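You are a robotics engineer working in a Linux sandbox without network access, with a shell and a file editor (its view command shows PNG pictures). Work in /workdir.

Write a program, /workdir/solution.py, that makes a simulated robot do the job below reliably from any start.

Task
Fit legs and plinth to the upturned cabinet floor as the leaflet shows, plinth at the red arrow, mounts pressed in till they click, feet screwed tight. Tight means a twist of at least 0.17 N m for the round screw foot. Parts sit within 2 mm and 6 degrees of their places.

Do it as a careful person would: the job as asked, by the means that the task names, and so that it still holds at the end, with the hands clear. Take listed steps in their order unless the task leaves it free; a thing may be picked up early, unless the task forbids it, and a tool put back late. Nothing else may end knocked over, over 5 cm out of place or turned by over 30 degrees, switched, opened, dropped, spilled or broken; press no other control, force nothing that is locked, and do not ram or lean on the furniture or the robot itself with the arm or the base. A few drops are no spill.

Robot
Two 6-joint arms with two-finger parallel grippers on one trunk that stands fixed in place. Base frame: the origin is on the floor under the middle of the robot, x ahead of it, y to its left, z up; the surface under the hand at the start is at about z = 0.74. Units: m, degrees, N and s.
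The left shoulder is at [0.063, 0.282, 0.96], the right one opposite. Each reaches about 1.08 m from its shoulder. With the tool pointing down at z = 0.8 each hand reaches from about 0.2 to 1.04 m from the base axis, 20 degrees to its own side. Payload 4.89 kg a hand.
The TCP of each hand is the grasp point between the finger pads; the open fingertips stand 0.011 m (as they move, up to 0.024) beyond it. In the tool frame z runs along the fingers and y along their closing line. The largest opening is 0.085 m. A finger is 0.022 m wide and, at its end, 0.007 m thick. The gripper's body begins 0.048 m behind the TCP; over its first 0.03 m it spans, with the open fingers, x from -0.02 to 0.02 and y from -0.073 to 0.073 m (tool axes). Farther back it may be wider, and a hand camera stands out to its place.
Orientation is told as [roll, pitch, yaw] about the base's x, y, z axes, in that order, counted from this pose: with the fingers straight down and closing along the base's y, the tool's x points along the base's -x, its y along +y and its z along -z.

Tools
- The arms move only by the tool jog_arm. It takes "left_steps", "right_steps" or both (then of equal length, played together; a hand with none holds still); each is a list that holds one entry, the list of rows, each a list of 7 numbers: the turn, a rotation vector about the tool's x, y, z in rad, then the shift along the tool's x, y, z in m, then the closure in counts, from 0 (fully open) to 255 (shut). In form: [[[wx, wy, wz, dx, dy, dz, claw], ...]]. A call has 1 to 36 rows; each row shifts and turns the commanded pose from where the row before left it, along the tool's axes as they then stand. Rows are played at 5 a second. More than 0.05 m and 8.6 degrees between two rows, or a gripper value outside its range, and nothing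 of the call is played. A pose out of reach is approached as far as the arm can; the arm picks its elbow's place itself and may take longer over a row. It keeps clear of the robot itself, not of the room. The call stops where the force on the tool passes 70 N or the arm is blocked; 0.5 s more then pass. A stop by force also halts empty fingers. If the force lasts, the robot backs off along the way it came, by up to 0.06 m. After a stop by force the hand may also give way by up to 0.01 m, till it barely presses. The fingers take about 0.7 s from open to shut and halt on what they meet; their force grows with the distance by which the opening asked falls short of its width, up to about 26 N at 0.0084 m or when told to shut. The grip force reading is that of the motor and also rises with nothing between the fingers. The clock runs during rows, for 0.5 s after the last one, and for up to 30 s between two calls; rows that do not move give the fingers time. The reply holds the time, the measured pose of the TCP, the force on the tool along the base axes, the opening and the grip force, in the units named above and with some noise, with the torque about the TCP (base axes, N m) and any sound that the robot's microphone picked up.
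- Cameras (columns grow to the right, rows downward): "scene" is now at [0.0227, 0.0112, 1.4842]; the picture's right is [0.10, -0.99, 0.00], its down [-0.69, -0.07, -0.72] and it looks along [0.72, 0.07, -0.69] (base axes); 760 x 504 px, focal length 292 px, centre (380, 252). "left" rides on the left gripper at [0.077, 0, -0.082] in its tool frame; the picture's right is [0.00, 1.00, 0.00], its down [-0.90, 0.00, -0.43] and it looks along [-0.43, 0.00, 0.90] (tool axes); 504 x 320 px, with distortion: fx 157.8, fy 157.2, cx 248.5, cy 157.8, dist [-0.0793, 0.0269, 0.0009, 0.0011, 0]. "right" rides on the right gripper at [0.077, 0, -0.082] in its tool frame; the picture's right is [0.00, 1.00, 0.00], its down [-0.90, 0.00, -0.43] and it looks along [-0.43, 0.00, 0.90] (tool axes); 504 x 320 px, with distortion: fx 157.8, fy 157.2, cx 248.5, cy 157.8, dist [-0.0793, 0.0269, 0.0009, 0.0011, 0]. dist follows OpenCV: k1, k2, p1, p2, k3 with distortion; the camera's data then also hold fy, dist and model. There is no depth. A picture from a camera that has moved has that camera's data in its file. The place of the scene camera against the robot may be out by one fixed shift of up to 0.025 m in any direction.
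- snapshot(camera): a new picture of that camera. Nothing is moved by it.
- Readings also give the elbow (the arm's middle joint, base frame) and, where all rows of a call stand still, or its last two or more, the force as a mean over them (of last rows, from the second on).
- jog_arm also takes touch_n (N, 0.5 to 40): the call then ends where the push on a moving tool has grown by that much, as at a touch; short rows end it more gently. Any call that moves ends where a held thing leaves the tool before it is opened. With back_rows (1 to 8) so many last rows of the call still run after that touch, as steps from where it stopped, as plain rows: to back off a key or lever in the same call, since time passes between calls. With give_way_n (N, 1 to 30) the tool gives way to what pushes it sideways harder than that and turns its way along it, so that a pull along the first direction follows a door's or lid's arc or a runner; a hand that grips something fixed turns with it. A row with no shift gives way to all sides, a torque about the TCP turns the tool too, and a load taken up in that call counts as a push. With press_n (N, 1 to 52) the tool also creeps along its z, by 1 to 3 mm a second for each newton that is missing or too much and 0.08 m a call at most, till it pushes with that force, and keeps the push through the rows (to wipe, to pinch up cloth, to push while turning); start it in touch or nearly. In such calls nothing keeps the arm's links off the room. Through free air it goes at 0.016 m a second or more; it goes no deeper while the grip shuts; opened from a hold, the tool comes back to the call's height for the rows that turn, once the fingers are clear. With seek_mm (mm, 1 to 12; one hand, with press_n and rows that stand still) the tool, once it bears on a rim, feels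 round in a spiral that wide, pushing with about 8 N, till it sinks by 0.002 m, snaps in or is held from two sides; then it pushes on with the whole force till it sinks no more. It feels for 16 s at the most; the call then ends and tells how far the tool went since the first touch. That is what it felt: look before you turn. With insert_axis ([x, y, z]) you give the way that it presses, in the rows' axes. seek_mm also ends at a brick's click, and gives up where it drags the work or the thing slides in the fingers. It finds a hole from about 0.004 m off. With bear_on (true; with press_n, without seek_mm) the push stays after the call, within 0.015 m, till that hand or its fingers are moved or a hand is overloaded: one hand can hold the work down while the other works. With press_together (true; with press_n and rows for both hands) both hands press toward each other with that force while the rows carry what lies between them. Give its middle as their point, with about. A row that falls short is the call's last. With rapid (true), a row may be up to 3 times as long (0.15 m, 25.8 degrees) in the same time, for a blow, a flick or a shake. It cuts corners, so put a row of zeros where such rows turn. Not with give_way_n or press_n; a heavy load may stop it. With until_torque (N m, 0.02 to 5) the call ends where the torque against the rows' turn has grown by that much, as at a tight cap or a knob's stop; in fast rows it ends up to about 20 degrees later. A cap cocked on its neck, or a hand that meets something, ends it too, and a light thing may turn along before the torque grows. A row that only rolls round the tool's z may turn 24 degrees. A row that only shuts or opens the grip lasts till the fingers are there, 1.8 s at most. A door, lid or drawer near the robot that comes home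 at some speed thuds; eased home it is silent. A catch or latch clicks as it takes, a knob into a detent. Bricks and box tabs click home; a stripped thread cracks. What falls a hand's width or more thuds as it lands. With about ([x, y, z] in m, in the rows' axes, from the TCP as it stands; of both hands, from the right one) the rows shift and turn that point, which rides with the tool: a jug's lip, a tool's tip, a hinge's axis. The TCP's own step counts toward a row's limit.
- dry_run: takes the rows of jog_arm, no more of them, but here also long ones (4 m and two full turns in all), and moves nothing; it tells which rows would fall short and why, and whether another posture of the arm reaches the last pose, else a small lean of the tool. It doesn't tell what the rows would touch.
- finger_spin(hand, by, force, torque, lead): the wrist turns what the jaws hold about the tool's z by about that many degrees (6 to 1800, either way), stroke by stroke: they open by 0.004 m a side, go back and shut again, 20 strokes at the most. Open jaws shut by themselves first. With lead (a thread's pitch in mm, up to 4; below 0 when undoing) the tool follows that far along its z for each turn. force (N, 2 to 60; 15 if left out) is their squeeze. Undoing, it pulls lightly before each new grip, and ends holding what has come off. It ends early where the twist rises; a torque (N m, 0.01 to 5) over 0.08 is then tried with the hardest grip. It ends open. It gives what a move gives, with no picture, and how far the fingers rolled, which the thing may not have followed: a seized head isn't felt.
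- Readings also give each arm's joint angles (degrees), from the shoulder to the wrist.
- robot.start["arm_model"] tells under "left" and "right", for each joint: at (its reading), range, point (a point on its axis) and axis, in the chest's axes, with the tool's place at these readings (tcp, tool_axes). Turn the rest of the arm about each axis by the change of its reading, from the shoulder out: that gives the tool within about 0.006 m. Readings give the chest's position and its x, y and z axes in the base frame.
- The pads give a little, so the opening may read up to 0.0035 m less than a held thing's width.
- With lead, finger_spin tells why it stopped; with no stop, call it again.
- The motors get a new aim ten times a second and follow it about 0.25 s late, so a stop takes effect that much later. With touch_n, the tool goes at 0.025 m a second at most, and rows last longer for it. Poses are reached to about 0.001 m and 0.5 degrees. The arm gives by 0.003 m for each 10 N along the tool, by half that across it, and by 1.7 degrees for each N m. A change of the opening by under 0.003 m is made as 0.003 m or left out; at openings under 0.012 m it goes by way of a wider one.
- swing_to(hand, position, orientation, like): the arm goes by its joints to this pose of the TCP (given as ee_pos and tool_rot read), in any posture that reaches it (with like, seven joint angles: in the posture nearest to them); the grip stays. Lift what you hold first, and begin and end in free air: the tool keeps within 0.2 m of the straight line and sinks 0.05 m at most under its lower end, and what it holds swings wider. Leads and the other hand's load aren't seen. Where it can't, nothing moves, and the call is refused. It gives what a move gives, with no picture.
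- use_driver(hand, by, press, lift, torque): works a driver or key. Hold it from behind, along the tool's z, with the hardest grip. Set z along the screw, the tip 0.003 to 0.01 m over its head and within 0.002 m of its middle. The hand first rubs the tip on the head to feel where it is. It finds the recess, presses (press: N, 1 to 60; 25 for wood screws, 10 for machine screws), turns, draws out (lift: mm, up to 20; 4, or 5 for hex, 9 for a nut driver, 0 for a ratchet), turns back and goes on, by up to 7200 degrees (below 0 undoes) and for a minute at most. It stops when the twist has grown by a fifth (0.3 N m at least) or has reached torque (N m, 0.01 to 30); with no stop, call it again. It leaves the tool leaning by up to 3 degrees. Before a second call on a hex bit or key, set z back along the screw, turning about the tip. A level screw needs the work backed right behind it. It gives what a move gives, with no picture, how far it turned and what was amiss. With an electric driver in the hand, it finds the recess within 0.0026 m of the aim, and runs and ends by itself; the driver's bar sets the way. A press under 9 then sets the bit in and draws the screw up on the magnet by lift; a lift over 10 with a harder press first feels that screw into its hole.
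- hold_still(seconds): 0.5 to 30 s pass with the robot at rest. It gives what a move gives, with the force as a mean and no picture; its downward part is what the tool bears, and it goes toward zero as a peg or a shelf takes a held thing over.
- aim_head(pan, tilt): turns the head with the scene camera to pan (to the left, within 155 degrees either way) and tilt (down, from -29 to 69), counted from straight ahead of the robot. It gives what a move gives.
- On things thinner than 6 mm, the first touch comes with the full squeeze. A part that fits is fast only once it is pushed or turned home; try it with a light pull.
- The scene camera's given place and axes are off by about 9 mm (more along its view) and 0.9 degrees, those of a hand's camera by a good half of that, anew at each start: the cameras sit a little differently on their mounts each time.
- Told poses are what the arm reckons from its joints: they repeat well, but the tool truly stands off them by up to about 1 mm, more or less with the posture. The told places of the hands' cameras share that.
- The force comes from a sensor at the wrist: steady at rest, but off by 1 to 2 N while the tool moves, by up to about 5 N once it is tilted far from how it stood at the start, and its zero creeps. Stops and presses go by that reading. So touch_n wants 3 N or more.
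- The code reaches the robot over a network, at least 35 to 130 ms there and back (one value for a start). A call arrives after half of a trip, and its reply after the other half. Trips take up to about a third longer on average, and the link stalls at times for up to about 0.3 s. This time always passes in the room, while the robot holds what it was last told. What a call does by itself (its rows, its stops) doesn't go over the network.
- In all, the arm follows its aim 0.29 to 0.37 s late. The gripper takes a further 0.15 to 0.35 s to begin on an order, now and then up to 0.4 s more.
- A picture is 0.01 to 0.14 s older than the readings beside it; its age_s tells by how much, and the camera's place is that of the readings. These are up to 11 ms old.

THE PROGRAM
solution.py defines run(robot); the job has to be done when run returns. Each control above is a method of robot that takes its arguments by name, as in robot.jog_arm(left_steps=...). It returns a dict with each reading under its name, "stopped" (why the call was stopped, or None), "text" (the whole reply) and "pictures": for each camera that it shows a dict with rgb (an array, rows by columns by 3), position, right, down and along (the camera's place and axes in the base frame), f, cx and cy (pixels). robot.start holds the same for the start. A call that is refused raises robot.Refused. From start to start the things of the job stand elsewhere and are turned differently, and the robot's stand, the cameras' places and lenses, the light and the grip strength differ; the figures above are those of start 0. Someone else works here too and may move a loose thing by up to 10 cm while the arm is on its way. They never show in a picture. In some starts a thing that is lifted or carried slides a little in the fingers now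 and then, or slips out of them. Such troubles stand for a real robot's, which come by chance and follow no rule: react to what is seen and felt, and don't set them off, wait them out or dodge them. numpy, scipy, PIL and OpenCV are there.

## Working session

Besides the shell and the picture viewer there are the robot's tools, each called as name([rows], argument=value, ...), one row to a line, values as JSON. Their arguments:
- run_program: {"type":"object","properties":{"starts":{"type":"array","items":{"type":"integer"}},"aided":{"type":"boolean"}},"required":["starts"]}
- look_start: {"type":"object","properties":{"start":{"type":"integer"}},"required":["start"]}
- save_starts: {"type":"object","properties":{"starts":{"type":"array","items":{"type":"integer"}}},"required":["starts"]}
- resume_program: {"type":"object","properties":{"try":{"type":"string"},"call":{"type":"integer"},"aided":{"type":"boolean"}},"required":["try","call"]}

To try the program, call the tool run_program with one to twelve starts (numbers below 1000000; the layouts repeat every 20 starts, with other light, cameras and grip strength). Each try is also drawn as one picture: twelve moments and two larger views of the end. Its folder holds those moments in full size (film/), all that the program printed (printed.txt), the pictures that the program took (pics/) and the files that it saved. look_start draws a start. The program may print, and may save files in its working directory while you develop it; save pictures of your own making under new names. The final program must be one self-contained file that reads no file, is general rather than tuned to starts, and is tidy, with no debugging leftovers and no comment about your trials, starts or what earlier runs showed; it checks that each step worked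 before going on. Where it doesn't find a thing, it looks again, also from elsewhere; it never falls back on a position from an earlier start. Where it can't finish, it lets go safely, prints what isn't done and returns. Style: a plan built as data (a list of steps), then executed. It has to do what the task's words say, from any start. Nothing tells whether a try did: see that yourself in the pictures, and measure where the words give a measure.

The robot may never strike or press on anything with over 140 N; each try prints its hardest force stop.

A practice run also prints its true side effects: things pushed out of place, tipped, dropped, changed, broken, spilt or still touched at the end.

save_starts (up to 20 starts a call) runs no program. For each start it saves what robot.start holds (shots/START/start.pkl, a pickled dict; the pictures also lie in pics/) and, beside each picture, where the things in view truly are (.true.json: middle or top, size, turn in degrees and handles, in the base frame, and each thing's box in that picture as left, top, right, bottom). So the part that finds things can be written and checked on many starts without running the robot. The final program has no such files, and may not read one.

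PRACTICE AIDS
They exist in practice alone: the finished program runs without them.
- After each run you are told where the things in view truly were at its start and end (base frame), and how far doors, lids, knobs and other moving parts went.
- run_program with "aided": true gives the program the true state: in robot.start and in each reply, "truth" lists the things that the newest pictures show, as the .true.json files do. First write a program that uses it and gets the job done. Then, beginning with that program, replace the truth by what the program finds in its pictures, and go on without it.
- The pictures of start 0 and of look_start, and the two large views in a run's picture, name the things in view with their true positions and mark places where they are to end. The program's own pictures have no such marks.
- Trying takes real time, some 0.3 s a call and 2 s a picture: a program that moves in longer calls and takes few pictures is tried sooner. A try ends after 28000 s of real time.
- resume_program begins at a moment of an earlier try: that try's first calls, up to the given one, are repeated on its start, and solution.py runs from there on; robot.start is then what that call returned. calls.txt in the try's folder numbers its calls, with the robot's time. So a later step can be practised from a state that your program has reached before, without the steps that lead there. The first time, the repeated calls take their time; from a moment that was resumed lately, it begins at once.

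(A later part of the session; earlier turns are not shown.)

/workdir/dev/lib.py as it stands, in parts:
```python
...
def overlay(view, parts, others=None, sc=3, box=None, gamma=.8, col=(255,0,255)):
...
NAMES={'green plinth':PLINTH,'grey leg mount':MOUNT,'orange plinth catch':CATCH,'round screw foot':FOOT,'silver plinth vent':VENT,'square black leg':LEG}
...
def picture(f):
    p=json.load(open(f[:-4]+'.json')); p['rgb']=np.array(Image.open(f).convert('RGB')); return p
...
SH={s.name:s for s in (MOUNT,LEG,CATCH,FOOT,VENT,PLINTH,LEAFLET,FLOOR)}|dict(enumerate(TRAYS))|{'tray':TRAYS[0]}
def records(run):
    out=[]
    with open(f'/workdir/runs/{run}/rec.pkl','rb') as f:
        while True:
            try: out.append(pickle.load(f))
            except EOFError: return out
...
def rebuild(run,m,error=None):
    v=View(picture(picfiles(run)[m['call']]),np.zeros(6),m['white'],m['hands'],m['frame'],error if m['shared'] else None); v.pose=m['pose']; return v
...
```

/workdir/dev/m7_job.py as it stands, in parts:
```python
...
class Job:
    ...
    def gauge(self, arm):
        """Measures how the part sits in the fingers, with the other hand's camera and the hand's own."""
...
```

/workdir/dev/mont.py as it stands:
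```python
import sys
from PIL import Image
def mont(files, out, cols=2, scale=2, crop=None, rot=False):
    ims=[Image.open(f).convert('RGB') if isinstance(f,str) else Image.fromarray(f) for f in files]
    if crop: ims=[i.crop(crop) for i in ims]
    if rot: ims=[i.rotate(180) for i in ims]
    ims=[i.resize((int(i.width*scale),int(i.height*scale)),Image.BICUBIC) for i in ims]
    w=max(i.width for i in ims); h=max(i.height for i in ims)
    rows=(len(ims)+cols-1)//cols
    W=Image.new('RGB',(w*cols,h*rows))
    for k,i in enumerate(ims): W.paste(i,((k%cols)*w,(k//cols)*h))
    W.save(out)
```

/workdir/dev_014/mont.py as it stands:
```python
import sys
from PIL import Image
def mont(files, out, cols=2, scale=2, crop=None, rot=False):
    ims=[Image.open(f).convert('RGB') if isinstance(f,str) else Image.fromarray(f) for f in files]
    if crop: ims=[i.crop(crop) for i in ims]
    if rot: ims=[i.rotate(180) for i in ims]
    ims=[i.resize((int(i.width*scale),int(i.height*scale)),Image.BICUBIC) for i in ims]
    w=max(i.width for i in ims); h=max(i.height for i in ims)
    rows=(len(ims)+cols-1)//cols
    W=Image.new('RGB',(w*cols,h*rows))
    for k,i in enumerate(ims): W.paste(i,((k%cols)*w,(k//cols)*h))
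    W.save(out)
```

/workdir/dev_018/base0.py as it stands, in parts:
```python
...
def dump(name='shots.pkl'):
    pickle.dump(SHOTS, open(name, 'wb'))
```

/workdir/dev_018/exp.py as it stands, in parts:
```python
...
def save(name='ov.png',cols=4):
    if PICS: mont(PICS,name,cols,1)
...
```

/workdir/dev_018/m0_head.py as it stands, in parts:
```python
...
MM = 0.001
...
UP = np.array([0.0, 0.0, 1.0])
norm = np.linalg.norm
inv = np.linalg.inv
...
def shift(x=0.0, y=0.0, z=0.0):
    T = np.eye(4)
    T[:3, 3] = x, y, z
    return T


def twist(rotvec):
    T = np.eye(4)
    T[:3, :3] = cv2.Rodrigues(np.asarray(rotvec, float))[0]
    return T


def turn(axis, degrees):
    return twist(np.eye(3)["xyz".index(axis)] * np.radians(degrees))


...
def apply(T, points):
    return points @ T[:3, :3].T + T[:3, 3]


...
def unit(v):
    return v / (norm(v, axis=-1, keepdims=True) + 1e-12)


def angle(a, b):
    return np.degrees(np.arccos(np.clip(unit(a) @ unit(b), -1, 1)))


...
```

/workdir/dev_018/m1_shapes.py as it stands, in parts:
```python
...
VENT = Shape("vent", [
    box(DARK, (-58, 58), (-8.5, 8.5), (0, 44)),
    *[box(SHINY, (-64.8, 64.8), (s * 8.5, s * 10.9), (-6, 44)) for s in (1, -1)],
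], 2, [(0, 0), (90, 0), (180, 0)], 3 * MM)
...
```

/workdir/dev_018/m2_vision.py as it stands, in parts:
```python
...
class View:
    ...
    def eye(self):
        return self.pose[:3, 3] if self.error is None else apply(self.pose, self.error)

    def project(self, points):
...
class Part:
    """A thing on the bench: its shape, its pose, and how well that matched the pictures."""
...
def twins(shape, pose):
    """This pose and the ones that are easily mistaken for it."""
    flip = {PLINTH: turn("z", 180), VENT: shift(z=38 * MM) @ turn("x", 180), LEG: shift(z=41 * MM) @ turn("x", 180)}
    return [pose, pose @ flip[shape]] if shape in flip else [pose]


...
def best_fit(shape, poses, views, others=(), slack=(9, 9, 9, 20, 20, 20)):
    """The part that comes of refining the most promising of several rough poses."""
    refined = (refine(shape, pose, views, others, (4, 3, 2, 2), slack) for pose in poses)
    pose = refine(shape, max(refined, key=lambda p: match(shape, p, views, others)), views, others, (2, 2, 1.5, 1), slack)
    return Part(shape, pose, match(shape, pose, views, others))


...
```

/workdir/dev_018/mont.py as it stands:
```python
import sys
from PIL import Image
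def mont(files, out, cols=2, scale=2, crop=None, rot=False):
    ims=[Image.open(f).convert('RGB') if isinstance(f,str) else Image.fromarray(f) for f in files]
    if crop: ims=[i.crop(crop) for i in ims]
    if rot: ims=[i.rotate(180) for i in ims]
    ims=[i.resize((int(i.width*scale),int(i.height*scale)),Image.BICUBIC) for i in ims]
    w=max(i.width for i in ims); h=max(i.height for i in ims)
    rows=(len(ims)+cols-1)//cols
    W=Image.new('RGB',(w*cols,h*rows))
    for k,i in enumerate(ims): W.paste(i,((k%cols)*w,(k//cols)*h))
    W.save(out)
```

```bash
cd /workdir; for s in 120 121 122 123 124 125; do echo == $s; awk '/FIT plinth/{f=1} f' runs/018_start$s/log.txt | grep -E 'seat|push|confirm|gauge' | sed -E "s/ +/ /g; s/ T \[[^]]*\]//; s/ bias \[[^]]*\]//" | cut -c1-190; done; ls runs/018_start120/pics | tail -3; ls runs/018_start120/film; cat runs/018_start120/printed.txt | tail -3
```

```text
== 120
1169 2238.9 gauge 0.65 [0.8 0.6 1. ] [-1.5 0.6 0.5] gap 16.0 z 1002 err [ 0.5 -0.2 0.6] tilt 41.1/40 yaw 0/1.0
1173 2245.3 seat 0.76 floor [-0.3 1.1 0. ] -0.1 host [0.1 0. 0. ] 0.0 tool right [806.8 -47. 884.9] [-1.9 -0.3 -4.3] err [ 0.9 0.4 -0.5] tilt 0.5/2 yaw -5/-4.0
1178 2256.2 push [ -0. -0. -33.2] 4 short 6.1 F [-2.2 -0.6 -1.6] gap 16.0 [ 0.6 -0.5 -0.1] [ 0.1 0.1 -0.1]
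1182 2261.7 confirm 0.83 1 [ 0.1 -3.1 0.4] [-1.6 -0. 0.7] err [-0.4 -0.5 0.5] tilt 1.6/1 yaw -4/-5.0
1218 2318.9 gauge 0.42 [-0.3 -0.1 0.3] [-1.3 0.4 -0.1] gap 22.1 z 941 err [ 0.4 -0.4 0.3] tilt 51.0/50 yaw -180/0.0
1221 2326.3 seat 0.95 floor [-0.1 -1.3 0. ] -0.4 host [ 0. -0.4 0. ] 0.3 tool left [805.6 -45.2 950.7] [-1.3 -0.2 -5.2] err [-0.1 0.2 -0.8] tilt 0.2/1 yaw -5/175.0
1226 2334.2 push [ -0. -0. -61.5] 4 short 56.1 F [0.5 0.7 0.2] gap 22.1 [ 0.2 -0. 49.6] [ 0.1 -0.5 -0.2]
1227 2335.8 push [ 0. 0. 15.4] 14 short 0.0 F [-0.4 0.6 -1.3] gap 22.1 [-0.1 0.1 65.3] [ 0.1 -0. -0.2]
1232 2342.2 push [ -0. -0. -62.] 4 short 56.8 F [-0.3 0.7 0.6] gap 22.1 [ 2.3 -0.1 49.8] [ 0.1 -0.4 -0.2]
1233 2343.8 push [ 0. 0. 15.2] 14 short 0.0 F [-0.6 0.6 -1.2] gap 22.1 [ 2.4 0.1 65.3] [ 0.1 -0.3 -0.2]
1238 2350.2 push [ -0. -0. -61.4] 4 short 56.4 F [-0.1 0.7 1. ] gap 22.1 [-1.7 0.1 50. ] [ 0.1 -0.2 -0.1]
1239 2351.6 push [ 0. 0. 15.] 14 short 0.0 F [-0.6 0.9 -1.3] gap 22.1 [-2.2 0.4 64.6] [ 0.1 -0. -0.1]
1241 2356.3 push [ -0. -0. -61.8] 4 short 47.5 F [-2. 0.5 -0.8] gap 22.1 [-0.7 2.1 40.7] [ 0.1 -0. 0. ]
1242 2364.2 push [ -0. -0. -53.1] 12 short 12.4 F [-0.6 0.3 1.7] gap 22.1 [0.2 1.2 0. ] [ 0.2 -0.1 0. ]
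1246 2369.4 confirm 0.49 1 [-0.3 -0.4 2.4] [ 0.2 1.2 -0.1] err [-0.2 -0.4 2.4] tilt 1.2/0 yaw -5/175.0
== 121
1060 1832.6 gauge 0.69 [-0.2 0.3 0.2] [0.2 0.2 0.1] gap 16.1 z 1002 err [-0. -0.1 0.3] tilt 40.3/40 yaw 180/180.0
1065 1844.8 !! sight_seat the floor is no longer where it was
1101 1901.9 gauge 0.75 [ 0.4 -0.4 5.4] [0. 0.1 0.1] gap 16.1 z 1003 err [-0.8 -0. 1.8] tilt 40.2/40 yaw 160/160.0
1105 1913.0 seat 0.74 floor [-0. 0. 0.] -0.0 host [-0.1 -0.4 0. ] -0.0 tool right [581.2 79.5 890.3] [ 0. -0.2 -91.2] err [-0. 0.5 1.8] tilt 0.3/0 yaw -91/-91.0
1110 1923.3 push [ -0. -0. -33.4] 4 short 7.3 F [ 0.9 -0.3 -2.1] gap 16.1 [ 0.6 -0.3 0.8] [0.1 0.1 0.4]
1114 1928.7 confirm 0.80 1 [ 2.5 -0.1 -0.7] [-0.2 -0.5 0.5] err [-0.3 -0.7 -0.1] tilt 0.5/0 yaw -91/-91.0
1151 1985.7 gauge 0.45 [ 1.1 0.5 -1.2] [0.8 0.2 0.1] gap 22.1 z 941 err [0.1 0.1 0.6] tilt 49.2/50 yaw -180/0.0
1155 1996.0 seat 0.63 floor [0. 0.8 0. ] -0.2 host [ 0.5 -1.6 0. ] 0.2 tool left [583. 81.6 950.4] [ 0.8 -0.3 88.9] err [-0.8 0.6 1.2] tilt 0.1/1 yaw 89/-91.0
1160 2004.2 push [ -0. -0. -61.4] 4 short 48.4 F [-0.6 -1.1 0.3] gap 22.1 [-0.1 0.7 41.9] [ 0.1 -0. 0.1]
1161 2011.8 push [ -0. -0. -54.3] 12 short 13.6 F [-0.3 0.2 1.1] gap 22.1 [0.4 0.1 1.2] [ 0. -0. 0.]
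1165 2016.9 confirm 0.42 1 [ 0.2 1.2 -0.5] [ 1.7 -0.1 0.5] err [-0.9 1.5 -0.7] tilt 1.7/0 yaw 89/-91.0
== 122
1256 2254.7 gauge 0.64 [-0.3 -0.1 0.5] [ 0.1 -0.1 -0.1] gap 16.0 z 1001 err [ 1.1 -1.2 0.6] tilt 39.7/40 yaw -180/-180.0
1261 2260.4 !! sight_seat the floor is no longer where it was
1298 2325.8 gauge 0.67 [0.4 0.3 7. ] [ 0.8 -0. -0.1] gap 16.0 z 1003 err [ 1.8 -1.8 -0.7] tilt 40.8/40 yaw -20/-20.0
1302 2334.8 seat 0.71 floor [-0. -0. 0.] -0.0 host [0.4 0.4 0. ] 0.1 tool right [757.4 114.3 891.8] [ 0.7 0.2 -3.8] err [ 1.6 -1.5 -0.1] tilt 0.2/1 yaw 176/176.0
1307 2345.6 push [ -0. -0. -33.2] 4 short 6.0 F [ 0.2 0.3 -1.4] gap 16.0 [ 0.2 -0.5 -0.3] [-0.3 -0.1 -0.2]
1311 2351.0 confirm 0.87 1 [-0.6 -1.3 0.2] [-1. 0. -0.3] err [ 1.5 -1.3 0.2] tilt 1.0/1 yaw 176/176.0
1348 2411.1 gauge 0.45 [-1.3 0.6 6.7] [-176.2 -7. -0.4] gap 49.6 z 969 err [-1.1 -2. 2.2] tilt 136.4/44 yaw -5/-5.0
1376 2468.7 gauge 0.48 [ 0.1 0.1 -0.3] [-179.7 0.2 0.1] gap 22.0 z 942 err [ 2. -1.2 -0.1] tilt 130.4/130 yaw 0/0.0
1407 2524.0 gauge 0.39 [3.6 0.9 2.2] [0.6 0.1 0.6] gap 22.0 z 950 err [-0.2 -1. 1.9] tilt 55.9/56 yaw -156/-156.0
1410 2530.8 seat 0.78 floor [ 0.7 -0.3 0. ] -0.0 host [-0.2 1. 0. ] -0.1 tool left [726.6 116.4 954.8] [ 0.5 -30.1 -3.2] err [-0.3 0.9 0.7] tilt 0.2/0 yaw -4/-3.0
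1415 2538.6 push [ -0. -0. -61.6] 4 short 57.9 F [0.4 1.4 2.8] gap 22.0 [ 0.7 0.4 51.6] [-0.1 -0.4 0.2]
1416 2539.9 push [ 0. 0. 13.4] 14 short 0.0 F [0.5 1.4 1.3] gap 22.0 [-0. 0.5 64.3] [ 0. -0.1 0.2]
1421 2545.8 push [ -0. -0. -62.1] 4 short 58.1 F [-0.2 2.4 2.4] gap 22.0 [ 2.6 0.2 51.2] [-0.2 -0.5 0.3]
1422 2547.1 push [ 0. 0. 13.8] 14 short 0.0 F [0.9 2.9 1.1] gap 22.0 [ 2.1 0.2 64.4] [-0.2 0. -0.2]
1428 2561.1 push [ -0. -0. -61.6] 4 short 8.2 F [-0.7 2.1 1.7] gap 22.0 [-2.1 0.1 1.7] [-0.2 -0.2 -0.2]
1438 2574.9 confirm 0.38 2 [-0.7 2.1 -2.3] [1.9 0.2 0.2] err [ 1.8 0.7 -2.6] tilt 1.9/0 yaw -4/-3.0
== 123
1263 2350.4 gauge 0.59 [0.1 0.6 1.9] [0. 0.4 0.2] gap 16.0 z 1004 err [-0.3 0.8 -1.7] tilt 39.9/40 yaw -0/0.0
1268 2358.7 seat 0.75 floor [-1.9 0.7 0. ] -0.3 host [-0. 0. 0.] -0.0 tool right [749.7 -35.1 886.7] [ 0. -0.7 90.6] err [-1.1 0.5 -1.3] tilt 0.3/0 yaw -90/-89.0
1274 2370.9 push [ -0. -0. -33.9] 4 short 6.4 F [ 1.3 0.2 -2.1] gap 16.0 [ 0.2 0.4 -0.6] [0.2 0.1 0.2]
1278 2376.5 confirm 0.83 1 [0.1 0.1 0.6] [-0. 0.2 0.4] err [-1.1 0.3 -0.1] tilt 0.2/0 yaw -90/-90.0
1313 2434.1 gauge 0.40 [ 0.1 -0.7 -0.4] [ 0.2 0.5 -0.4] gap 21.9 z 942 err [ 0.3 -0.4 -1.1] tilt 51.3/51 yaw -167/-168.0
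1317 2444.9 seat 0.57 floor [-0.1 1.8 0. ] 0.0 host [ 0.9 -1.9 0. ] 0.4 tool left [749.9 -34.5 951.8] [ 0.4 -15.6 89.5] err [ 0.5 0.6 -0.4] tilt 0.1/0 yaw 90/90.0
1322 2454.0 push [ -0. -0. -61.8] 4 short 48.2 F [-0.4 2.1 -0.4] gap 21.9 [-0.1 -0. 41.5] [ 0.2 -0.2 0.1]
1323 2462.0 push [ -0. -0. -53.9] 12 short 12.3 F [-1.3 1.4 0.8] gap 21.9 [-1.3 0. -0.1] [0.1 0. 0.1]
1327 2467.4 confirm 0.44 1 [-2. -2.2 -0.9] [-2. 0.6 0.4] err [ 1.5 2. -1.5] tilt 2.1/0 yaw 90/90.0
== 124
1219 2065.9 gauge 0.66 [ 0.3 0.5 -0. ] [0.1 0.1 0.2] gap 16.1 z 1003 err [-0.3 -0.3 0. ] tilt 40.1/40 yaw -0/-1.0
1223 2072.8 seat 0.76 floor [-0.1 0.5 0. ] -0.6 host [-0. 0.1 0. ] -0.0 tool right [623.7 -15.8 884.2] [ 0. -0.2 86.2] err [-0.1 -0. 0.2] tilt 0.2/0 yaw -94/-94.0
1227 2078.6 push [ 0. 0. 30.] 15 short 0.0 F [ 1.2 0.1 -2.2] gap 16.1 [ 0.5 0.5 94.3] [0.1 0.1 0.5]
1260 2134.0 gauge 0.64 [ 1.3 -0.2 5.3] [ 0.4 -0.2 -0. ] gap 16.1 z 1002 err [ 0.3 -0.2 0.1] tilt 40.4/40 yaw -20/-20.0
1264 2140.5 seat 0.72 floor [0.5 0.5 0. ] -0.5 host [-0. 0.1 0. ] -0.0 tool right [622.9 -14.4 889. ] [ 0.5 -0. 86. ] err [ 0.1 0. -0.4] tilt 0.1/1 yaw -94/-94.0
1269 2150.8 push [ -0. -0. -33.1] 4 short 6.0 F [ 0.2 0.1 -2.2] gap 16.1 [ 0.6 -0.4 -0.1] [-0. -0. 0.4]
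1273 2155.9 confirm 0.74 1 [-0. 0. 0.3] [ 0.1 -0.1 -0. ] err [0.4 0.6 0.7] tilt 0.2/0 yaw -94/-94.0
1307 2209.4 gauge 0.44 [-1. 0.1 -0.5] [ 0.9 -0.1 -0.3] gap 22.1 z 942 err [ 0.4 -0.1 -0.3] tilt 49.3/50 yaw 0/0.0
1312 2220.8 seat 0.75 floor [-0.7 -0. -0. ] 0.5 host [ 0.3 -0. 0. ] 0.0 tool left [622. -16.8 950.9] [ 0.5 0.2 85.1] err [0.8 0.2 0.4] tilt 0.4/1 yaw -95/-95.0
1317 2227.7 push [ -0. -0. -61.2] 4 short 56.2 F [-0.3 -0.4 -1.4] gap 22.1 [-0.4 -0.8 50.1] [-0.2 0. -0.1]
1318 2229.0 push [ 0. 0. 14.9] 14 short 0.0 F [ 0. 0.6 -2.9] gap 22.1 [-0.6 -0.4 65.1] [-0.2 -0.1 -0.1]
1323 2234.7 push [ -0. -0. -62.2] 4 short 56.5 F [-0.5 0. -1. ] gap 22.1 [ 1.8 -0. 49.4] [-0.2 0.5 0.4]
1324 2236.2 push [ 0. 0. 15.6] 14 short 0.0 F [-0.4 0.3 -2.7] gap 22.1 [ 1.6 -0.2 65.2] [-0.2 0.4 0.4]
1329 2242.1 push [ -0. -0. -62.7] 4 short 57.3 F [-0.1 -0.1 -2.8] gap 22.1 [-1.8 -0.3 49.7] [-0.3 0. -0. ]
1330 2243.5 push [ 0. 0. 15.3] 14 short 0.0 F [-0.2 0.5 -2.8] gap 22.1 [-1.8 -0.3 64.2] [-0.3 0. -0. ]
1336 2256.7 push [ -0. -0. -62.6] 4 short 7.3 F [-0.1 0.1 -1.2] gap 22.1 [-0.3 1.3 -0.2] [-0.2 0.1 0.1]
1340 2262.0 confirm 0.49 1 [-0.1 -0.1 0. ] [0. 0.5 0.1] err [-1. -0.7 0.3] tilt 0.5/0 yaw -94/-94.0
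== 125
1245 2129.1 gauge 0.61 [0.2 0.4 1.4] [ 0.3 0.2 -0. ] gap 15.9 z 1002 err [-0.7 0.3 -0.9] tilt 40.0/40 yaw 180/179.0
1250 2141.3 seat 0.73 floor [ 0.2 -0.1 0. ] 0.3 host [-0. 0. 0.] -0.0 tool right [607. 25.4 887.1] [ 0. -0.5 -88.6] err [-0.5 0.1 -1. ] tilt 0.4/0 yaw -89/-89.0
1255 2151.7 push [ -0. -0. -34.2] 4 short 6.6 F [ 0. -1.1 -2.4] gap 15.9 [-0.3 -0.4 -0.6] [-0.4 -0.3 0.3]
1259 2156.6 confirm 0.68 1 [-0.1 0. -0.1] [-0. -0.3 0.3] err [-0.1 -1. -0.3] tilt 0.3/0 yaw -88/-88.0
1295 2211.9 gauge 0.42 [-0. -0.1 3.8] [ 0.3 0.4 -0. ] gap 21.9 z 943 err [ 0.4 -0.4 -0.2] tilt 39.7/40 yaw 1/-179.0
1299 2217.9 seat 0.39 floor [-0.1 1.1 0. ] -0.1 host [-0.5 -0.1 0. ] 0.1 tool left [607.1 24.7 954. ] [ 0.5 -0.5 -88.5] err [ 0.2 0.5 -0.1] tilt 0.2/0 yaw 92/-89.0
1306 2233.8 push [ -0. -0. -62.2] 4 short 7.3 F [0.6 0.1 2.4] gap 21.9 [ 0.3 -0.9 0.2] [-0.3 0. 0. ]
1310 2239.1 confirm 0.50 1 [-0.5 -0.2 -0.2] [-0.9 0.1 0.3] err [-1.3 -0.4 -0.3] tilt 0.9/0 yaw 92/-88.0
908_left.png
912_left.json
912_left.png
00_0s.png
01_44s.png
02_119s.png
03_242s.png
04_377s.png
05_575s.png
06_791s.png
07_973s.png
08_1201s.png
09_1637s.png
10_2013s.png
11_2374s.png
foot fitted
plinth fitted
vent fitted
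```

```bash
cd /workdir; cat > /tmp/a.py <<'E'
from lib import *
for s in range(120,126):
    R=records('018_start%d'%s); T=R[-1]['truth']
    f=[t for t in T if 'floor' in t['name']]
    if not f: print(s,'no floor',[t['name'] for t in T]); continue
    f=f[0]; F=shift(*f['centre'])@turn('z',f['yaw'])
    print(s,f['centre'],f['yaw'])
    for t in T:
        if t['name'] in NAMES and 'vent' not in t['name']: print('   ',t['name'][-6:],apply(inv(F),np.array(t['centre']))*1e3,t['yaw']-f['yaw'],t['tilt'],end='')
    print()
E
dev/py /tmp/a.py
```

```text
120 [0.816, 0.08, 0.75] -5.0
    ck leg [-98.5 -78.9  58. ] -90.0 0    ck leg [ 98.2 -78.7  58. ] -91.0 0    ck leg [98.4 90.9 58. ] 178.0 0    ck leg [-97.4  91.9  58. ] -2.0 0     catch [ 98.  -87.8  68. ] -1.0 0     catch [-98.6 -88.9  68. ] 0.0 0    plinth [  -0.3 -122.5   59. ] 0.0 1     mount [-98.6 -77.9  18. ] 0.0 0     mount [98.4 90.9 18. ] -1.0 0     mount [-97.4  91.9  18. ] 180.0 0     mount [ 97.2 -78.8  18. ] 179.0 0    w foot [-97.4  91.9  93. ] 66.0 0    w foot [98.4 90.9 93. ] -52.0 0    w foot [ 98.2 -78.7  93. ] -145.0 0
121 [0.707, 0.076, 0.75] -91.0
    ck leg [-97.6  93.3  58. ] 178.0 0    ck leg [-98.7 -77.7  58. ] 269.0 0    ck leg [ 97.4 -78.3  58. ] 89.0 0    ck leg [98.4 91.7 58. ] -2.0 0     catch [-98.5 -87.7  68. ] 0.0 0     catch [ 97.6 -88.3  68. ] 0.0 0    plinth [   0.1 -121.    59. ] 0.0 0     mount [-97.6  93.3  18. ] 180.0 0     mount [ 97.4 -78.3  18. ] 180.0 0     mount [-98.7 -76.7  18. ] 0.0 0     mount [98.4 91.7 18. ] 180.0 0    w foot [-97.6  93.3  93. ] -63.0 0    w foot [-98.7 -77.7  93. ] 246.0 0    w foot [ 97.4 -78.3  93. ] 187.0 0
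122 [0.748, -0.012, 0.75] 176.0
    ck leg [-97.8 -78.   58. ] -270.0 0    ck leg [ 97.7 -78.4  58. ] -270.0 0    ck leg [96.8 92.  58. ] -92.0 0    ck leg [-98.6  91.3  58. ] -271.0 0     catch [-98.  -89.1  68. ] 0.0 0     catch [ 97.4 -88.4  68. ] 0.0 0    plinth [  -0.5 -122.3   59. ] 0.0 1     mount [96.8 92.  18. ] -1.0 0     mount [-97.8 -78.   18. ] -180.0 0     mount [ 97.6 -77.4  18. ] -180.0 0     mount [-98.6  91.3  18. ] -179.0 0    w foot [-97.8 -78.   93. ] -36.0 0    w foot [96.8 92.  93. ] -329.0 0    w foot [-98.6  91.3  93. ] -93.0 0
123 [0.874, -0.032, 0.75] -90.0
    ck leg [-98.  92.  58.] 0.0 0    ck leg [-98. -78.  58.] -1.0 0    ck leg [98. 92. 58.] -90.0 0    ck leg [ 99. -78.  58.] 180.0 0     catch [-98. -88.  68.] -1.0 0     catch [ 98. -87.  68.] 0.0 0    plinth [  -0. -121.   59.] 0.0 0     mount [ 98. -78.  18.] 0.0 0     mount [-98. -78.  18.] 0.0 0     mount [98. 92. 18.] 0.0 0     mount [-98.  92.  18.] 180.0 0    w foot [-98. -78.  93.] 186.0 0    w foot [-98.  92.  93.] 266.0 0    w foot [98. 92. 93.] 224.0 0
124 [0.748, -0.025, 0.75] -94.0
    ck leg [-97.7  92.4  58. ] -2.0 0    ck leg [98.8 92.1 58. ] -2.0 0    ck leg [-98.9 -77.1  58. ] 180.0 0    ck leg [ 97.6 -77.4  58. ] 0.0 0     catch [-98.2 -86.1  68. ] 0.0 0     catch [ 97.3 -87.4  68. ] 0.0 0    plinth [  -0.6 -120.3   59. ] 0.0 0     mount [-97.8  93.4  18. ] 0.0 0     mount [-98.9 -77.1  18. ] 180.0 0     mount [98.8 92.1 18. ] 180.0 0     mount [ 97.7 -78.4  18. ] 180.0 0    w foot [-97.7  92.4  93. ] 69.0 0    w foot [-98.9 -77.1  93. ] 27.0 0    w foot [98.8 92.1 93. ] 201.0 0
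125 [0.735, 0.029, 0.75] -89.0
    ck leg [-98.4  91.7  58. ] -91.0 0    ck leg [ 98.7 -77.7  58. ] 0.0 0    ck leg [97.6 92.3 58. ] 88.0 0    ck leg [-97.4 -78.3  58. ] -1.0 0     catch [ 98.5 -86.7  68. ] 0.0 0     catch [-97.6 -88.3  68. ] 0.0 0    plinth [  -0.1 -121.    59. ] 1.0 0     mount [-98.4  90.7  18. ] 1.0 0     mount [ 98.7 -77.7  18. ] 180.0 0     mount [-97.4 -78.3  18. ] 0.0 0     mount [97.6 92.3 18. ] 0.0 0    w foot [-97.4 -78.3  93. ] 74.0 0    w foot [ 98.7 -77.7  93. ] 74.0 0    w foot [97.6 92.3 93. ] 78.0 0
```

```bash
cd /workdir; cat > /tmp/a.py <<'E'
from lib import *
D=[]
for s in (120,121,122,123,124,125,128,129):
    run='018_start%d'%s; R=records(run)
    for a,b in zip(R,R[1:]):
        if a['kind']=='gauge' and b['kind']=='seat':
            S=SH[a['shape']]; held=Part(S,b['held'])
            T=[t for t in b['truth'] if t['name'].endswith(a['shape'])]
            if not T: continue
            t=min(T,key=lambda t:norm(held.middle-t['centre']))
            if norm(held.middle-t['centre'])>.02: continue
            D.append((run,a,b,t))
pickle.dump(D,open('/workdir/data/gauge.pkl','wb'))
for name in ('mount','leg','catch','foot','plinth','vent'):
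    print(name)
    for run,a,b,t in D:
        if a['shape']!=name: continue
        S=SH[name]; tool=b['held']@inv(a['grip']); e=np.zeros(3)
        V=[rebuild(run,m,e) for m in a['views']]
        out=[]
        for sl in ((6,2,6,4,12,8),(6,.7,6,.25,12,8)):
            g=a['grip']; k=np.abs(g[1,:3]).argmax() if name not in('mount','leg','foot') else 2
            # square the grip to the pads
            if name in('mount','leg','foot') and abs(g[1,2])<.5: ax=g[:3,2]; to=unit(ax*(1,0,1))
            else: ax=g[:3,k]; to=np.array([0,np.sign(ax[1]),0])
            m=apply(g,S.middle); g0=shift(*m)@twist(unit(np.cross(ax,to))*np.radians(angle(ax,to)))@shift(*-m)@g
            p=best_fit(S,[g0],V,(),sl)
            out.append('%.1f (%.2f)'%(angle((tool@p.pose)[:3,2],UP),p.score))
        if angle(ax,to)>.7 or t['tilt']>1: print('  ',run,a['call'],'off square %.1f'%angle(ax,to),'truth tilt',t['tilt'],'believed %.1f'%angle(b['held'][:3,2],UP),'squared %.1f'%angle((tool@g0)[:3,2],UP),out)
print(len(D))
E
dev/py /tmp/a.py
```

```text
mount
   018_start120 287 off square 1.5 truth tilt 1 believed 0.3 squared 1.8 ['0.3 (0.50)', '1.4 (0.49)']
   018_start121 103 off square 1.2 truth tilt 1 believed 0.2 squared 1.1 ['0.6 (0.46)', '0.9 (0.53)']
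   018_start121 153 off square 0.9 truth tilt 1 believed 0.3 squared 1.2 ['0.9 (0.51)', '0.9 (0.44)']
   018_start122 159 off square 2.2 truth tilt 2 believed 0.1 squared 2.3 ['0.1 (0.51)', '2.0 (0.46)']
   018_start123 221 off square 1.4 truth tilt 1 believed 0.3 squared 1.2 ['1.3 (0.43)', '1.0 (0.43)']
   018_start123 348 off square 1.4 truth tilt 0 believed 0.3 squared 1.1 ['0.7 (0.55)', '1.1 (0.54)']
   018_start124 149 off square 1.0 truth tilt 2 believed 0.0 squared 1.0 ['0.1 (0.49)', '0.8 (0.48)']
   018_start125 210 off square 0.3 truth tilt 5 believed 0.1 squared 0.3 ['0.2 (0.34)', '3.4 (0.31)']
   018_start125 313 off square 1.0 truth tilt 4 believed 0.3 squared 0.8 ['0.7 (0.47)', '0.7 (0.47)']
   018_start128 105 off square 0.9 truth tilt 1 believed 0.3 squared 0.7 ['0.3 (0.53)', '0.6 (0.54)']
   018_start128 156 off square 0.3 truth tilt 2 believed 0.3 squared 0.2 ['0.5 (0.43)', '0.2 (0.42)']
   018_start128 209 off square 1.0 truth tilt 1 believed 0.4 squared 0.6 ['0.5 (0.53)', '0.4 (0.55)']
   018_start129 107 off square 1.6 truth tilt 3 believed 0.1 squared 1.6 ['0.1 (0.35)', '1.7 (0.31)']
   018_start129 214 off square 0.4 truth tilt 2 believed 0.3 squared 0.7 ['0.6 (0.39)', '0.6 (0.40)']
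   018_start129 549 off square 0.3 truth tilt 2 believed 0.1 squared 0.2 ['0.4 (0.38)', '0.2 (0.38)']
leg
   018_start120 429 off square 0.7 truth tilt 0 believed 0.2 squared 0.6 ['0.2 (0.59)', '0.4 (0.54)']
   018_start122 337 off square 1.1 truth tilt 1 believed 0.4 squared 1.5 ['0.4 (0.56)', '1.3 (0.54)']
   018_start122 387 off square 1.3 truth tilt 1 believed 0.4 squared 1.6 ['0.1 (0.52)', '1.4 (0.50)']
   018_start122 437 off square 0.7 truth tilt 0 believed 0.1 squared 0.7 ['0.1 (0.52)', '0.6 (0.53)']
   018_start124 298 off square 0.3 truth tilt 3 believed 0.1 squared 0.2 ['0.1 (0.63)', '0.1 (0.63)']
   018_start125 464 off square 1.1 truth tilt 1 believed 0.1 squared 1.1 ['0.1 (0.60)', '0.8 (0.59)']
   018_start128 471 off square 1.1 truth tilt 1 believed 0.0 squared 1.1 ['0.0 (0.67)', '0.9 (0.68)']
   018_start128 599 off square 1.2 truth tilt 2 believed 0.4 squared 1.6 ['1.8 (0.46)', '1.8 (0.46)']
catch
   018_start123 663 off square 1.7 truth tilt 0 believed 0.1 squared 1.2 ['0.1 (0.55)', '0.9 (0.55)']
   018_start124 685 off square 0.5 truth tilt 4 believed 0.2 squared 0.2 ['0.2 (0.66)', '0.2 (0.66)']
   018_start124 763 off square 1.1 truth tilt 0 believed 0.2 squared 0.9 ['0.2 (0.60)', '0.6 (0.59)']
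   018_start125 635 off square 2.3 truth tilt 4 believed 0.3 squared 2.4 ['0.3 (0.42)', '2.6 (0.47)']
   018_start125 706 off square 0.9 truth tilt 0 believed 0.3 squared 1.0 ['0.3 (0.57)', '0.7 (0.54)']
   018_start128 698 off square 0.9 truth tilt 0 believed 0.4 squared 0.7 ['0.4 (0.62)', '0.5 (0.62)']
   018_start129 860 off square 0.1 truth tilt 2 believed 0.3 squared 0.3 ['0.3 (0.58)', '0.3 (0.59)']
foot
   018_start120 732 off square 5.2 truth tilt 1 believed 0.4 squared 5.1 ['0.4 (0.48)', '5.1 (0.38)']
   018_start120 834 off square 3.8 truth tilt 0 believed 0.5 squared 3.3 ['0.7 (0.55)', '2.3 (0.49)']
   018_start120 975 off square 1.3 truth tilt 2 believed 0.3 squared 1.2 ['0.2 (0.63)', '0.3 (0.63)']
   018_start121 754 off square 4.9 truth tilt 2 believed 0.4 squared 5.1 ['0.4 (0.58)', '1.5 (0.57)']
   018_start121 852 off square 0.7 truth tilt 1 believed 0.3 squared 0.8 ['0.3 (0.56)', '0.4 (0.58)']
   018_start121 957 off square 3.2 truth tilt 1 believed 0.5 squared 2.8 ['0.6 (0.54)', '2.6 (0.45)']
   018_start122 739 off square 1.1 truth tilt 1 believed 0.3 squared 0.9 ['0.2 (0.48)', '0.9 (0.47)']
   018_start122 1016 off square 1.1 truth tilt 0 believed 0.2 squared 1.1 ['1.4 (0.55)', '1.4 (0.55)']
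   018_start123 817 off square 3.8 truth tilt 2 believed 0.2 squared 3.9 ['0.2 (0.51)', '3.6 (0.47)']
   018_start123 921 off square 2.0 truth tilt 1 believed 0.1 squared 2.0 ['1.6 (0.54)', '0.6 (0.55)']
   018_start123 1108 off square 3.1 truth tilt 1 believed 0.2 squared 3.0 ['0.2 (0.66)', '0.2 (0.64)']
   018_start124 810 off square 1.4 truth tilt 2 believed 0.2 squared 1.6 ['0.2 (0.52)', '1.4 (0.51)']
   018_start124 909 off square 1.8 truth tilt 2 believed 0.1 squared 1.8 ['0.1 (0.56)', '0.8 (0.57)']
   018_start124 1110 off square 1.2 truth tilt 1 believed 0.3 squared 0.9 ['0.3 (0.60)', '0.2 (0.60)']
   018_start125 755 off square 0.7 truth tilt 1 believed 0.5 squared 0.4 ['0.5 (0.50)', '0.2 (0.49)']
   018_start128 921 off square 3.9 truth tilt 2 believed 0.3 squared 4.0 ['0.6 (0.52)', '3.5 (0.48)']
   018_start128 1025 off square 2.3 truth tilt 2 believed 0.1 squared 2.4 ['0.1 (0.54)', '2.3 (0.49)']
   018_start129 934 off square 8.6 truth tilt 1 believed 0.3 squared 8.8 ['0.4 (0.44)', '8.8 (0.26)']
   018_start129 982 off square 10.0 truth tilt 2 believed 0.3 squared 9.7 ['4.9 (0.42)', '9.7 (0.29)']
   018_start129 1064 off square 6.2 truth tilt 1 believed 0.5 squared 6.6 ['0.4 (0.47)', '0.5 (0.48)']
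   018_start129 1163 off square 8.0 truth tilt 4 believed 0.3 squared 8.0 ['2.6 (0.47)', '2.7 (0.46)']
   018_start129 1435 off square 0.4 truth tilt 2 believed 0.3 squared 0.1 ['0.5 (0.45)', '0.1 (0.43)']
plinth
   018_start120 1169 off square 1.6 truth tilt 2 believed 0.5 squared 1.9 ['0.5 (0.65)', '1.3 (0.64)']
   018_start122 1298 off square 1.0 truth tilt 1 believed 0.2 squared 0.7 ['0.3 (0.66)', '0.5 (0.66)']
vent
   018_start120 1218 off square 1.3 truth tilt 1 believed 0.2 squared 1.3 ['0.2 (0.42)', '1.1 (0.42)']
   018_start121 1151 off square 0.8 truth tilt 1 believed 0.1 squared 0.8 ['0.1 (0.45)', '0.5 (0.44)']
   018_start122 1407 off square 0.9 truth tilt 0 believed 0.2 squared 0.4 ['0.2 (0.39)', '0.4 (0.39)']
   018_start124 1307 off square 0.9 truth tilt 1 believed 0.4 squared 0.5 ['0.4 (0.44)', '0.1 (0.44)']
122
```

```bash
cd /workdir; cat > /tmp/a.py <<'E'
from lib import *
ims=[]
for d in sorted(glob.glob('/workdir/runs/01[6-8]_*')):
    run=d.split('/')[-1]
    if not os.path.exists(d+'/rec.pkl'): continue
    for r in records(run):
        if r.get('shape')!='vent' or r['kind']=='seat': continue
        T=[t for t in r['truth'] if 'vent' in t['name']]
        try:
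            e=np.zeros(3); V=[rebuild(run,m,e) for m in r['views']]
        except KeyError: continue
        O=[Part(SH[n],p) for n,p in r['things']] if r['kind']=='inspect' else ()
        g=r['after'] if r['kind']=='inspect' else r['grip']; W=np.eye(4) if r['kind']=='inspect' else r['tool']
        P=[best_fit(VENT,[p],V,O,(6,2,6,4,12,8)) for p in twins(VENT,g)]
        print(run,r['call'],r['kind'],'truth',T and T[0]['tilt'],['tilt %.0f score %.2f'%(angle((W@p.pose)[:3,2],UP),p.score) for p in P])
        if run=='018_start122':
            p=min(P,key=lambda p:abs(angle((W@p.pose)[:3,2],UP)-T[0]['tilt']))
            ims.append(np.hstack([overlay(v,[],(),2.2,(*(np.round(v.project(p.middle))-85),170,170),gamma=.7) for v in (V+V)[:4]]))
Image.fromarray(np.vstack(ims)).save('/tmp/a.jpg',quality=88)
E
dev/py /tmp/a.py
```

```text
016_start106 519 inspect truth 8 ['tilt 8 score 0.40', 'tilt 172 score 0.33']
016_start106 546 gauge truth 50 ['tilt 49 score 0.43', 'tilt 131 score 0.39']
016_start107 563 inspect truth 90 ['tilt 91 score 0.43', 'tilt 88 score 0.40']
016_start107 589 gauge truth 139 ['tilt 139 score 0.40', 'tilt 41 score 0.38']
016_start107 616 gauge truth 50 ['tilt 50 score 0.45', 'tilt 130 score 0.42']
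016_start112 599 inspect truth 0 ['tilt 0 score 0.47', 'tilt 180 score 0.39']
016_start112 625 gauge truth 54 ['tilt 54 score 0.42', 'tilt 126 score 0.40']
016_start119 541 inspect truth 0 ['tilt 0 score 0.44', 'tilt 180 score 0.38']
016_start119 567 gauge truth 52 ['tilt 51 score 0.42', 'tilt 128 score 0.39']
018_start120 1190 inspect truth 0 ['tilt 0 score 0.51', 'tilt 180 score 0.45']
018_start120 1218 gauge truth 50 ['tilt 51 score 0.42', 'tilt 130 score 0.39']
018_start121 1124 inspect truth 0 ['tilt 0 score 0.49', 'tilt 179 score 0.41']
018_start121 1151 gauge truth 50 ['tilt 49 score 0.45', 'tilt 131 score 0.41']
018_start122 1321 inspect truth 90 ['tilt 88 score 0.42', 'tilt 94 score 0.40']
018_start122 1348 gauge truth 44 ['tilt 136 score 0.45', 'tilt 44 score 0.45']
018_start122 1376 gauge truth 130 ['tilt 130 score 0.48', 'tilt 50 score 0.44']
018_start122 1407 gauge truth 56 ['tilt 56 score 0.39', 'tilt 124 score 0.39']
018_start123 1287 inspect truth 0 ['tilt 0 score 0.40', 'tilt 179 score 0.34']
018_start123 1313 gauge truth 51 ['tilt 51 score 0.40', 'tilt 129 score 0.38']
018_start124 1281 inspect truth 7 ['tilt 7 score 0.46', 'tilt 173 score 0.40']
018_start124 1307 gauge truth 50 ['tilt 49 score 0.44', 'tilt 131 score 0.39']
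018_start125 1269 inspect truth 8 ['tilt 7 score 0.42', 'tilt 173 score 0.36']
018_start125 1295 gauge truth 40 ['tilt 40 score 0.42', 'tilt 140 score 0.41']
```

View /tmp/a.jpg

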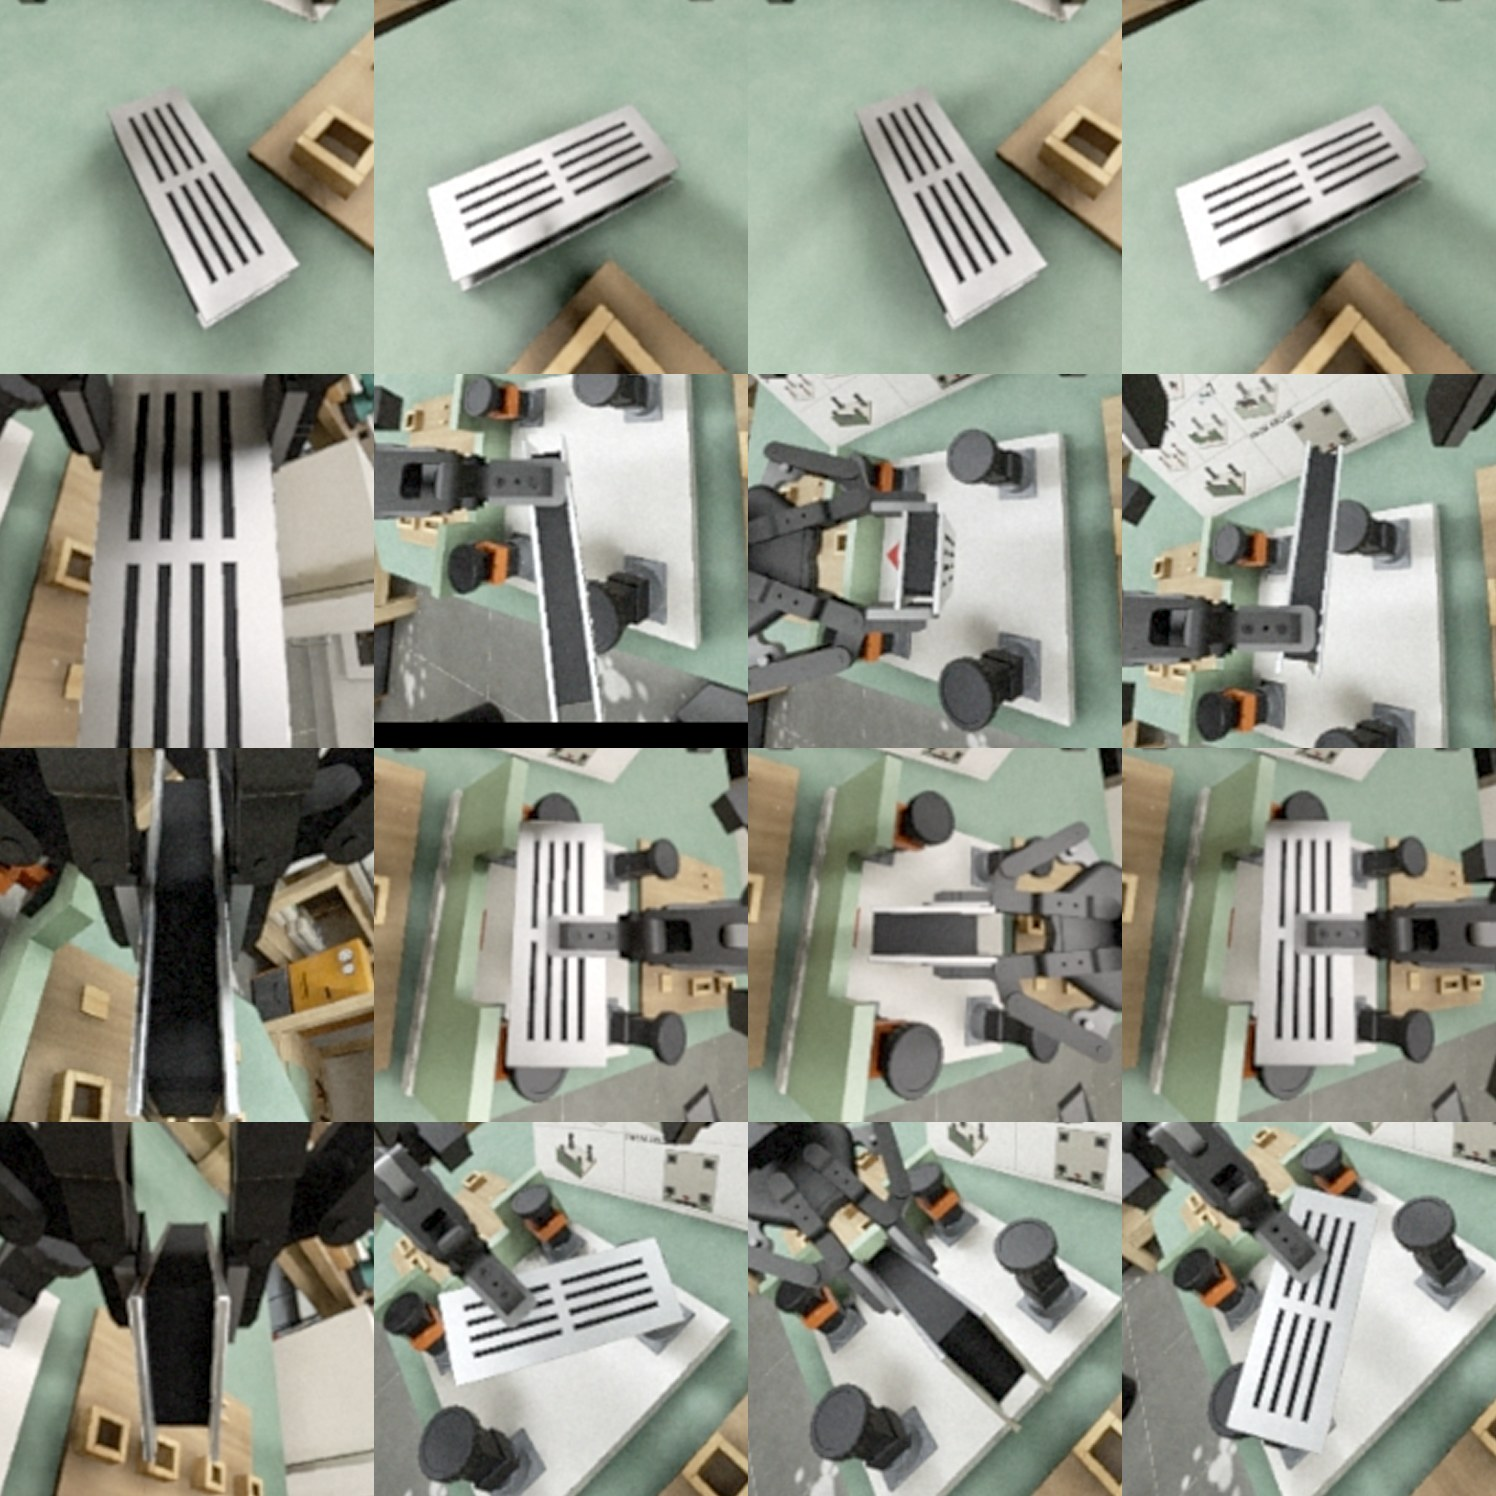

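```bash
cd /workdir; cat > /tmp/a.py <<'E'
from lib import *
import matplotlib
acc={1:[],-1:[]}
xs,zs=np.arange(-70,70.01,.25),np.arange(-12,50.01,.25)
for d in sorted(glob.glob('/workdir/runs/01[6-8]_*')):
    run=d.split('/')[-1]
    if not os.path.exists(d+'/rec.pkl'): continue
    for r in records(run):
        if r.get('shape')!='vent' or r['kind']!='gauge': continue
        T=[t for t in r['truth'] if 'vent' in t['name']]
        e=np.zeros(3); V=[rebuild(run,m,e) for m in r['views']]
        g=min(twins(VENT,r['grip']),key=lambda p:abs(angle((r['tool']@p)[:3,2],UP)-T[0]['tilt']))
        p=best_fit(VENT,[g],V,(),(6,2,6,4,12,8))
        for v in V[1:]:
            eye=apply(inv(p.pose),v.eye)
            if abs(unit(eye-VENT.middle)[1])>.8:
                s=int(np.sign(eye[1])); X,Z=np.meshgrid(xs,zs)
                P=apply(p.pose,np.dstack([X,X*0+s*10.9,Z])*MM)
                im=cv2.remap(v.picture['rgb'].mean(2).astype(np.float32),v.project(P).astype(np.float32),None,cv2.INTER_CUBIC)
                acc[s].append(im/np.percentile(im,80))
A=np.array(acc[1]+acc[-1]); print(len(acc[1]),len(acc[-1])); M=np.median(A,0); M=(M+M[:,::-1])/2
prof=M[:,(abs(xs)>20)&(abs(xs)<45)].mean(1); 
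def cross(p,a,l): k=np.flatnonzero(np.diff(p>l)); return a[k]+(l-p[k])/(p[k+1]-p[k])*.25
print(np.array2string(cross(prof,zs,.6),precision=2))
prof=M[(M[:,(abs(xs)>20)&(abs(xs)<45)].mean(1)<.35)&(zs>0)&(zs<42)].mean(0); print(cross(prof,xs,.6))
Image.fromarray(np.vstack([np.clip(np.median(acc[s],0)[::-1]*200,0,255) for s in (1,-1)]).astype(np.uint8)).save('/tmp/a.jpg')
E
sed -i '/import matplotlib/d' /tmp/a.py; dev/py /tmp/a.py
```

```text
11 11
[ 5.24  8.71 13.76 17.17 22.3  25.64 30.79 34.11 45.44]
[-65.4 -52.6  52.6  65.4]
```

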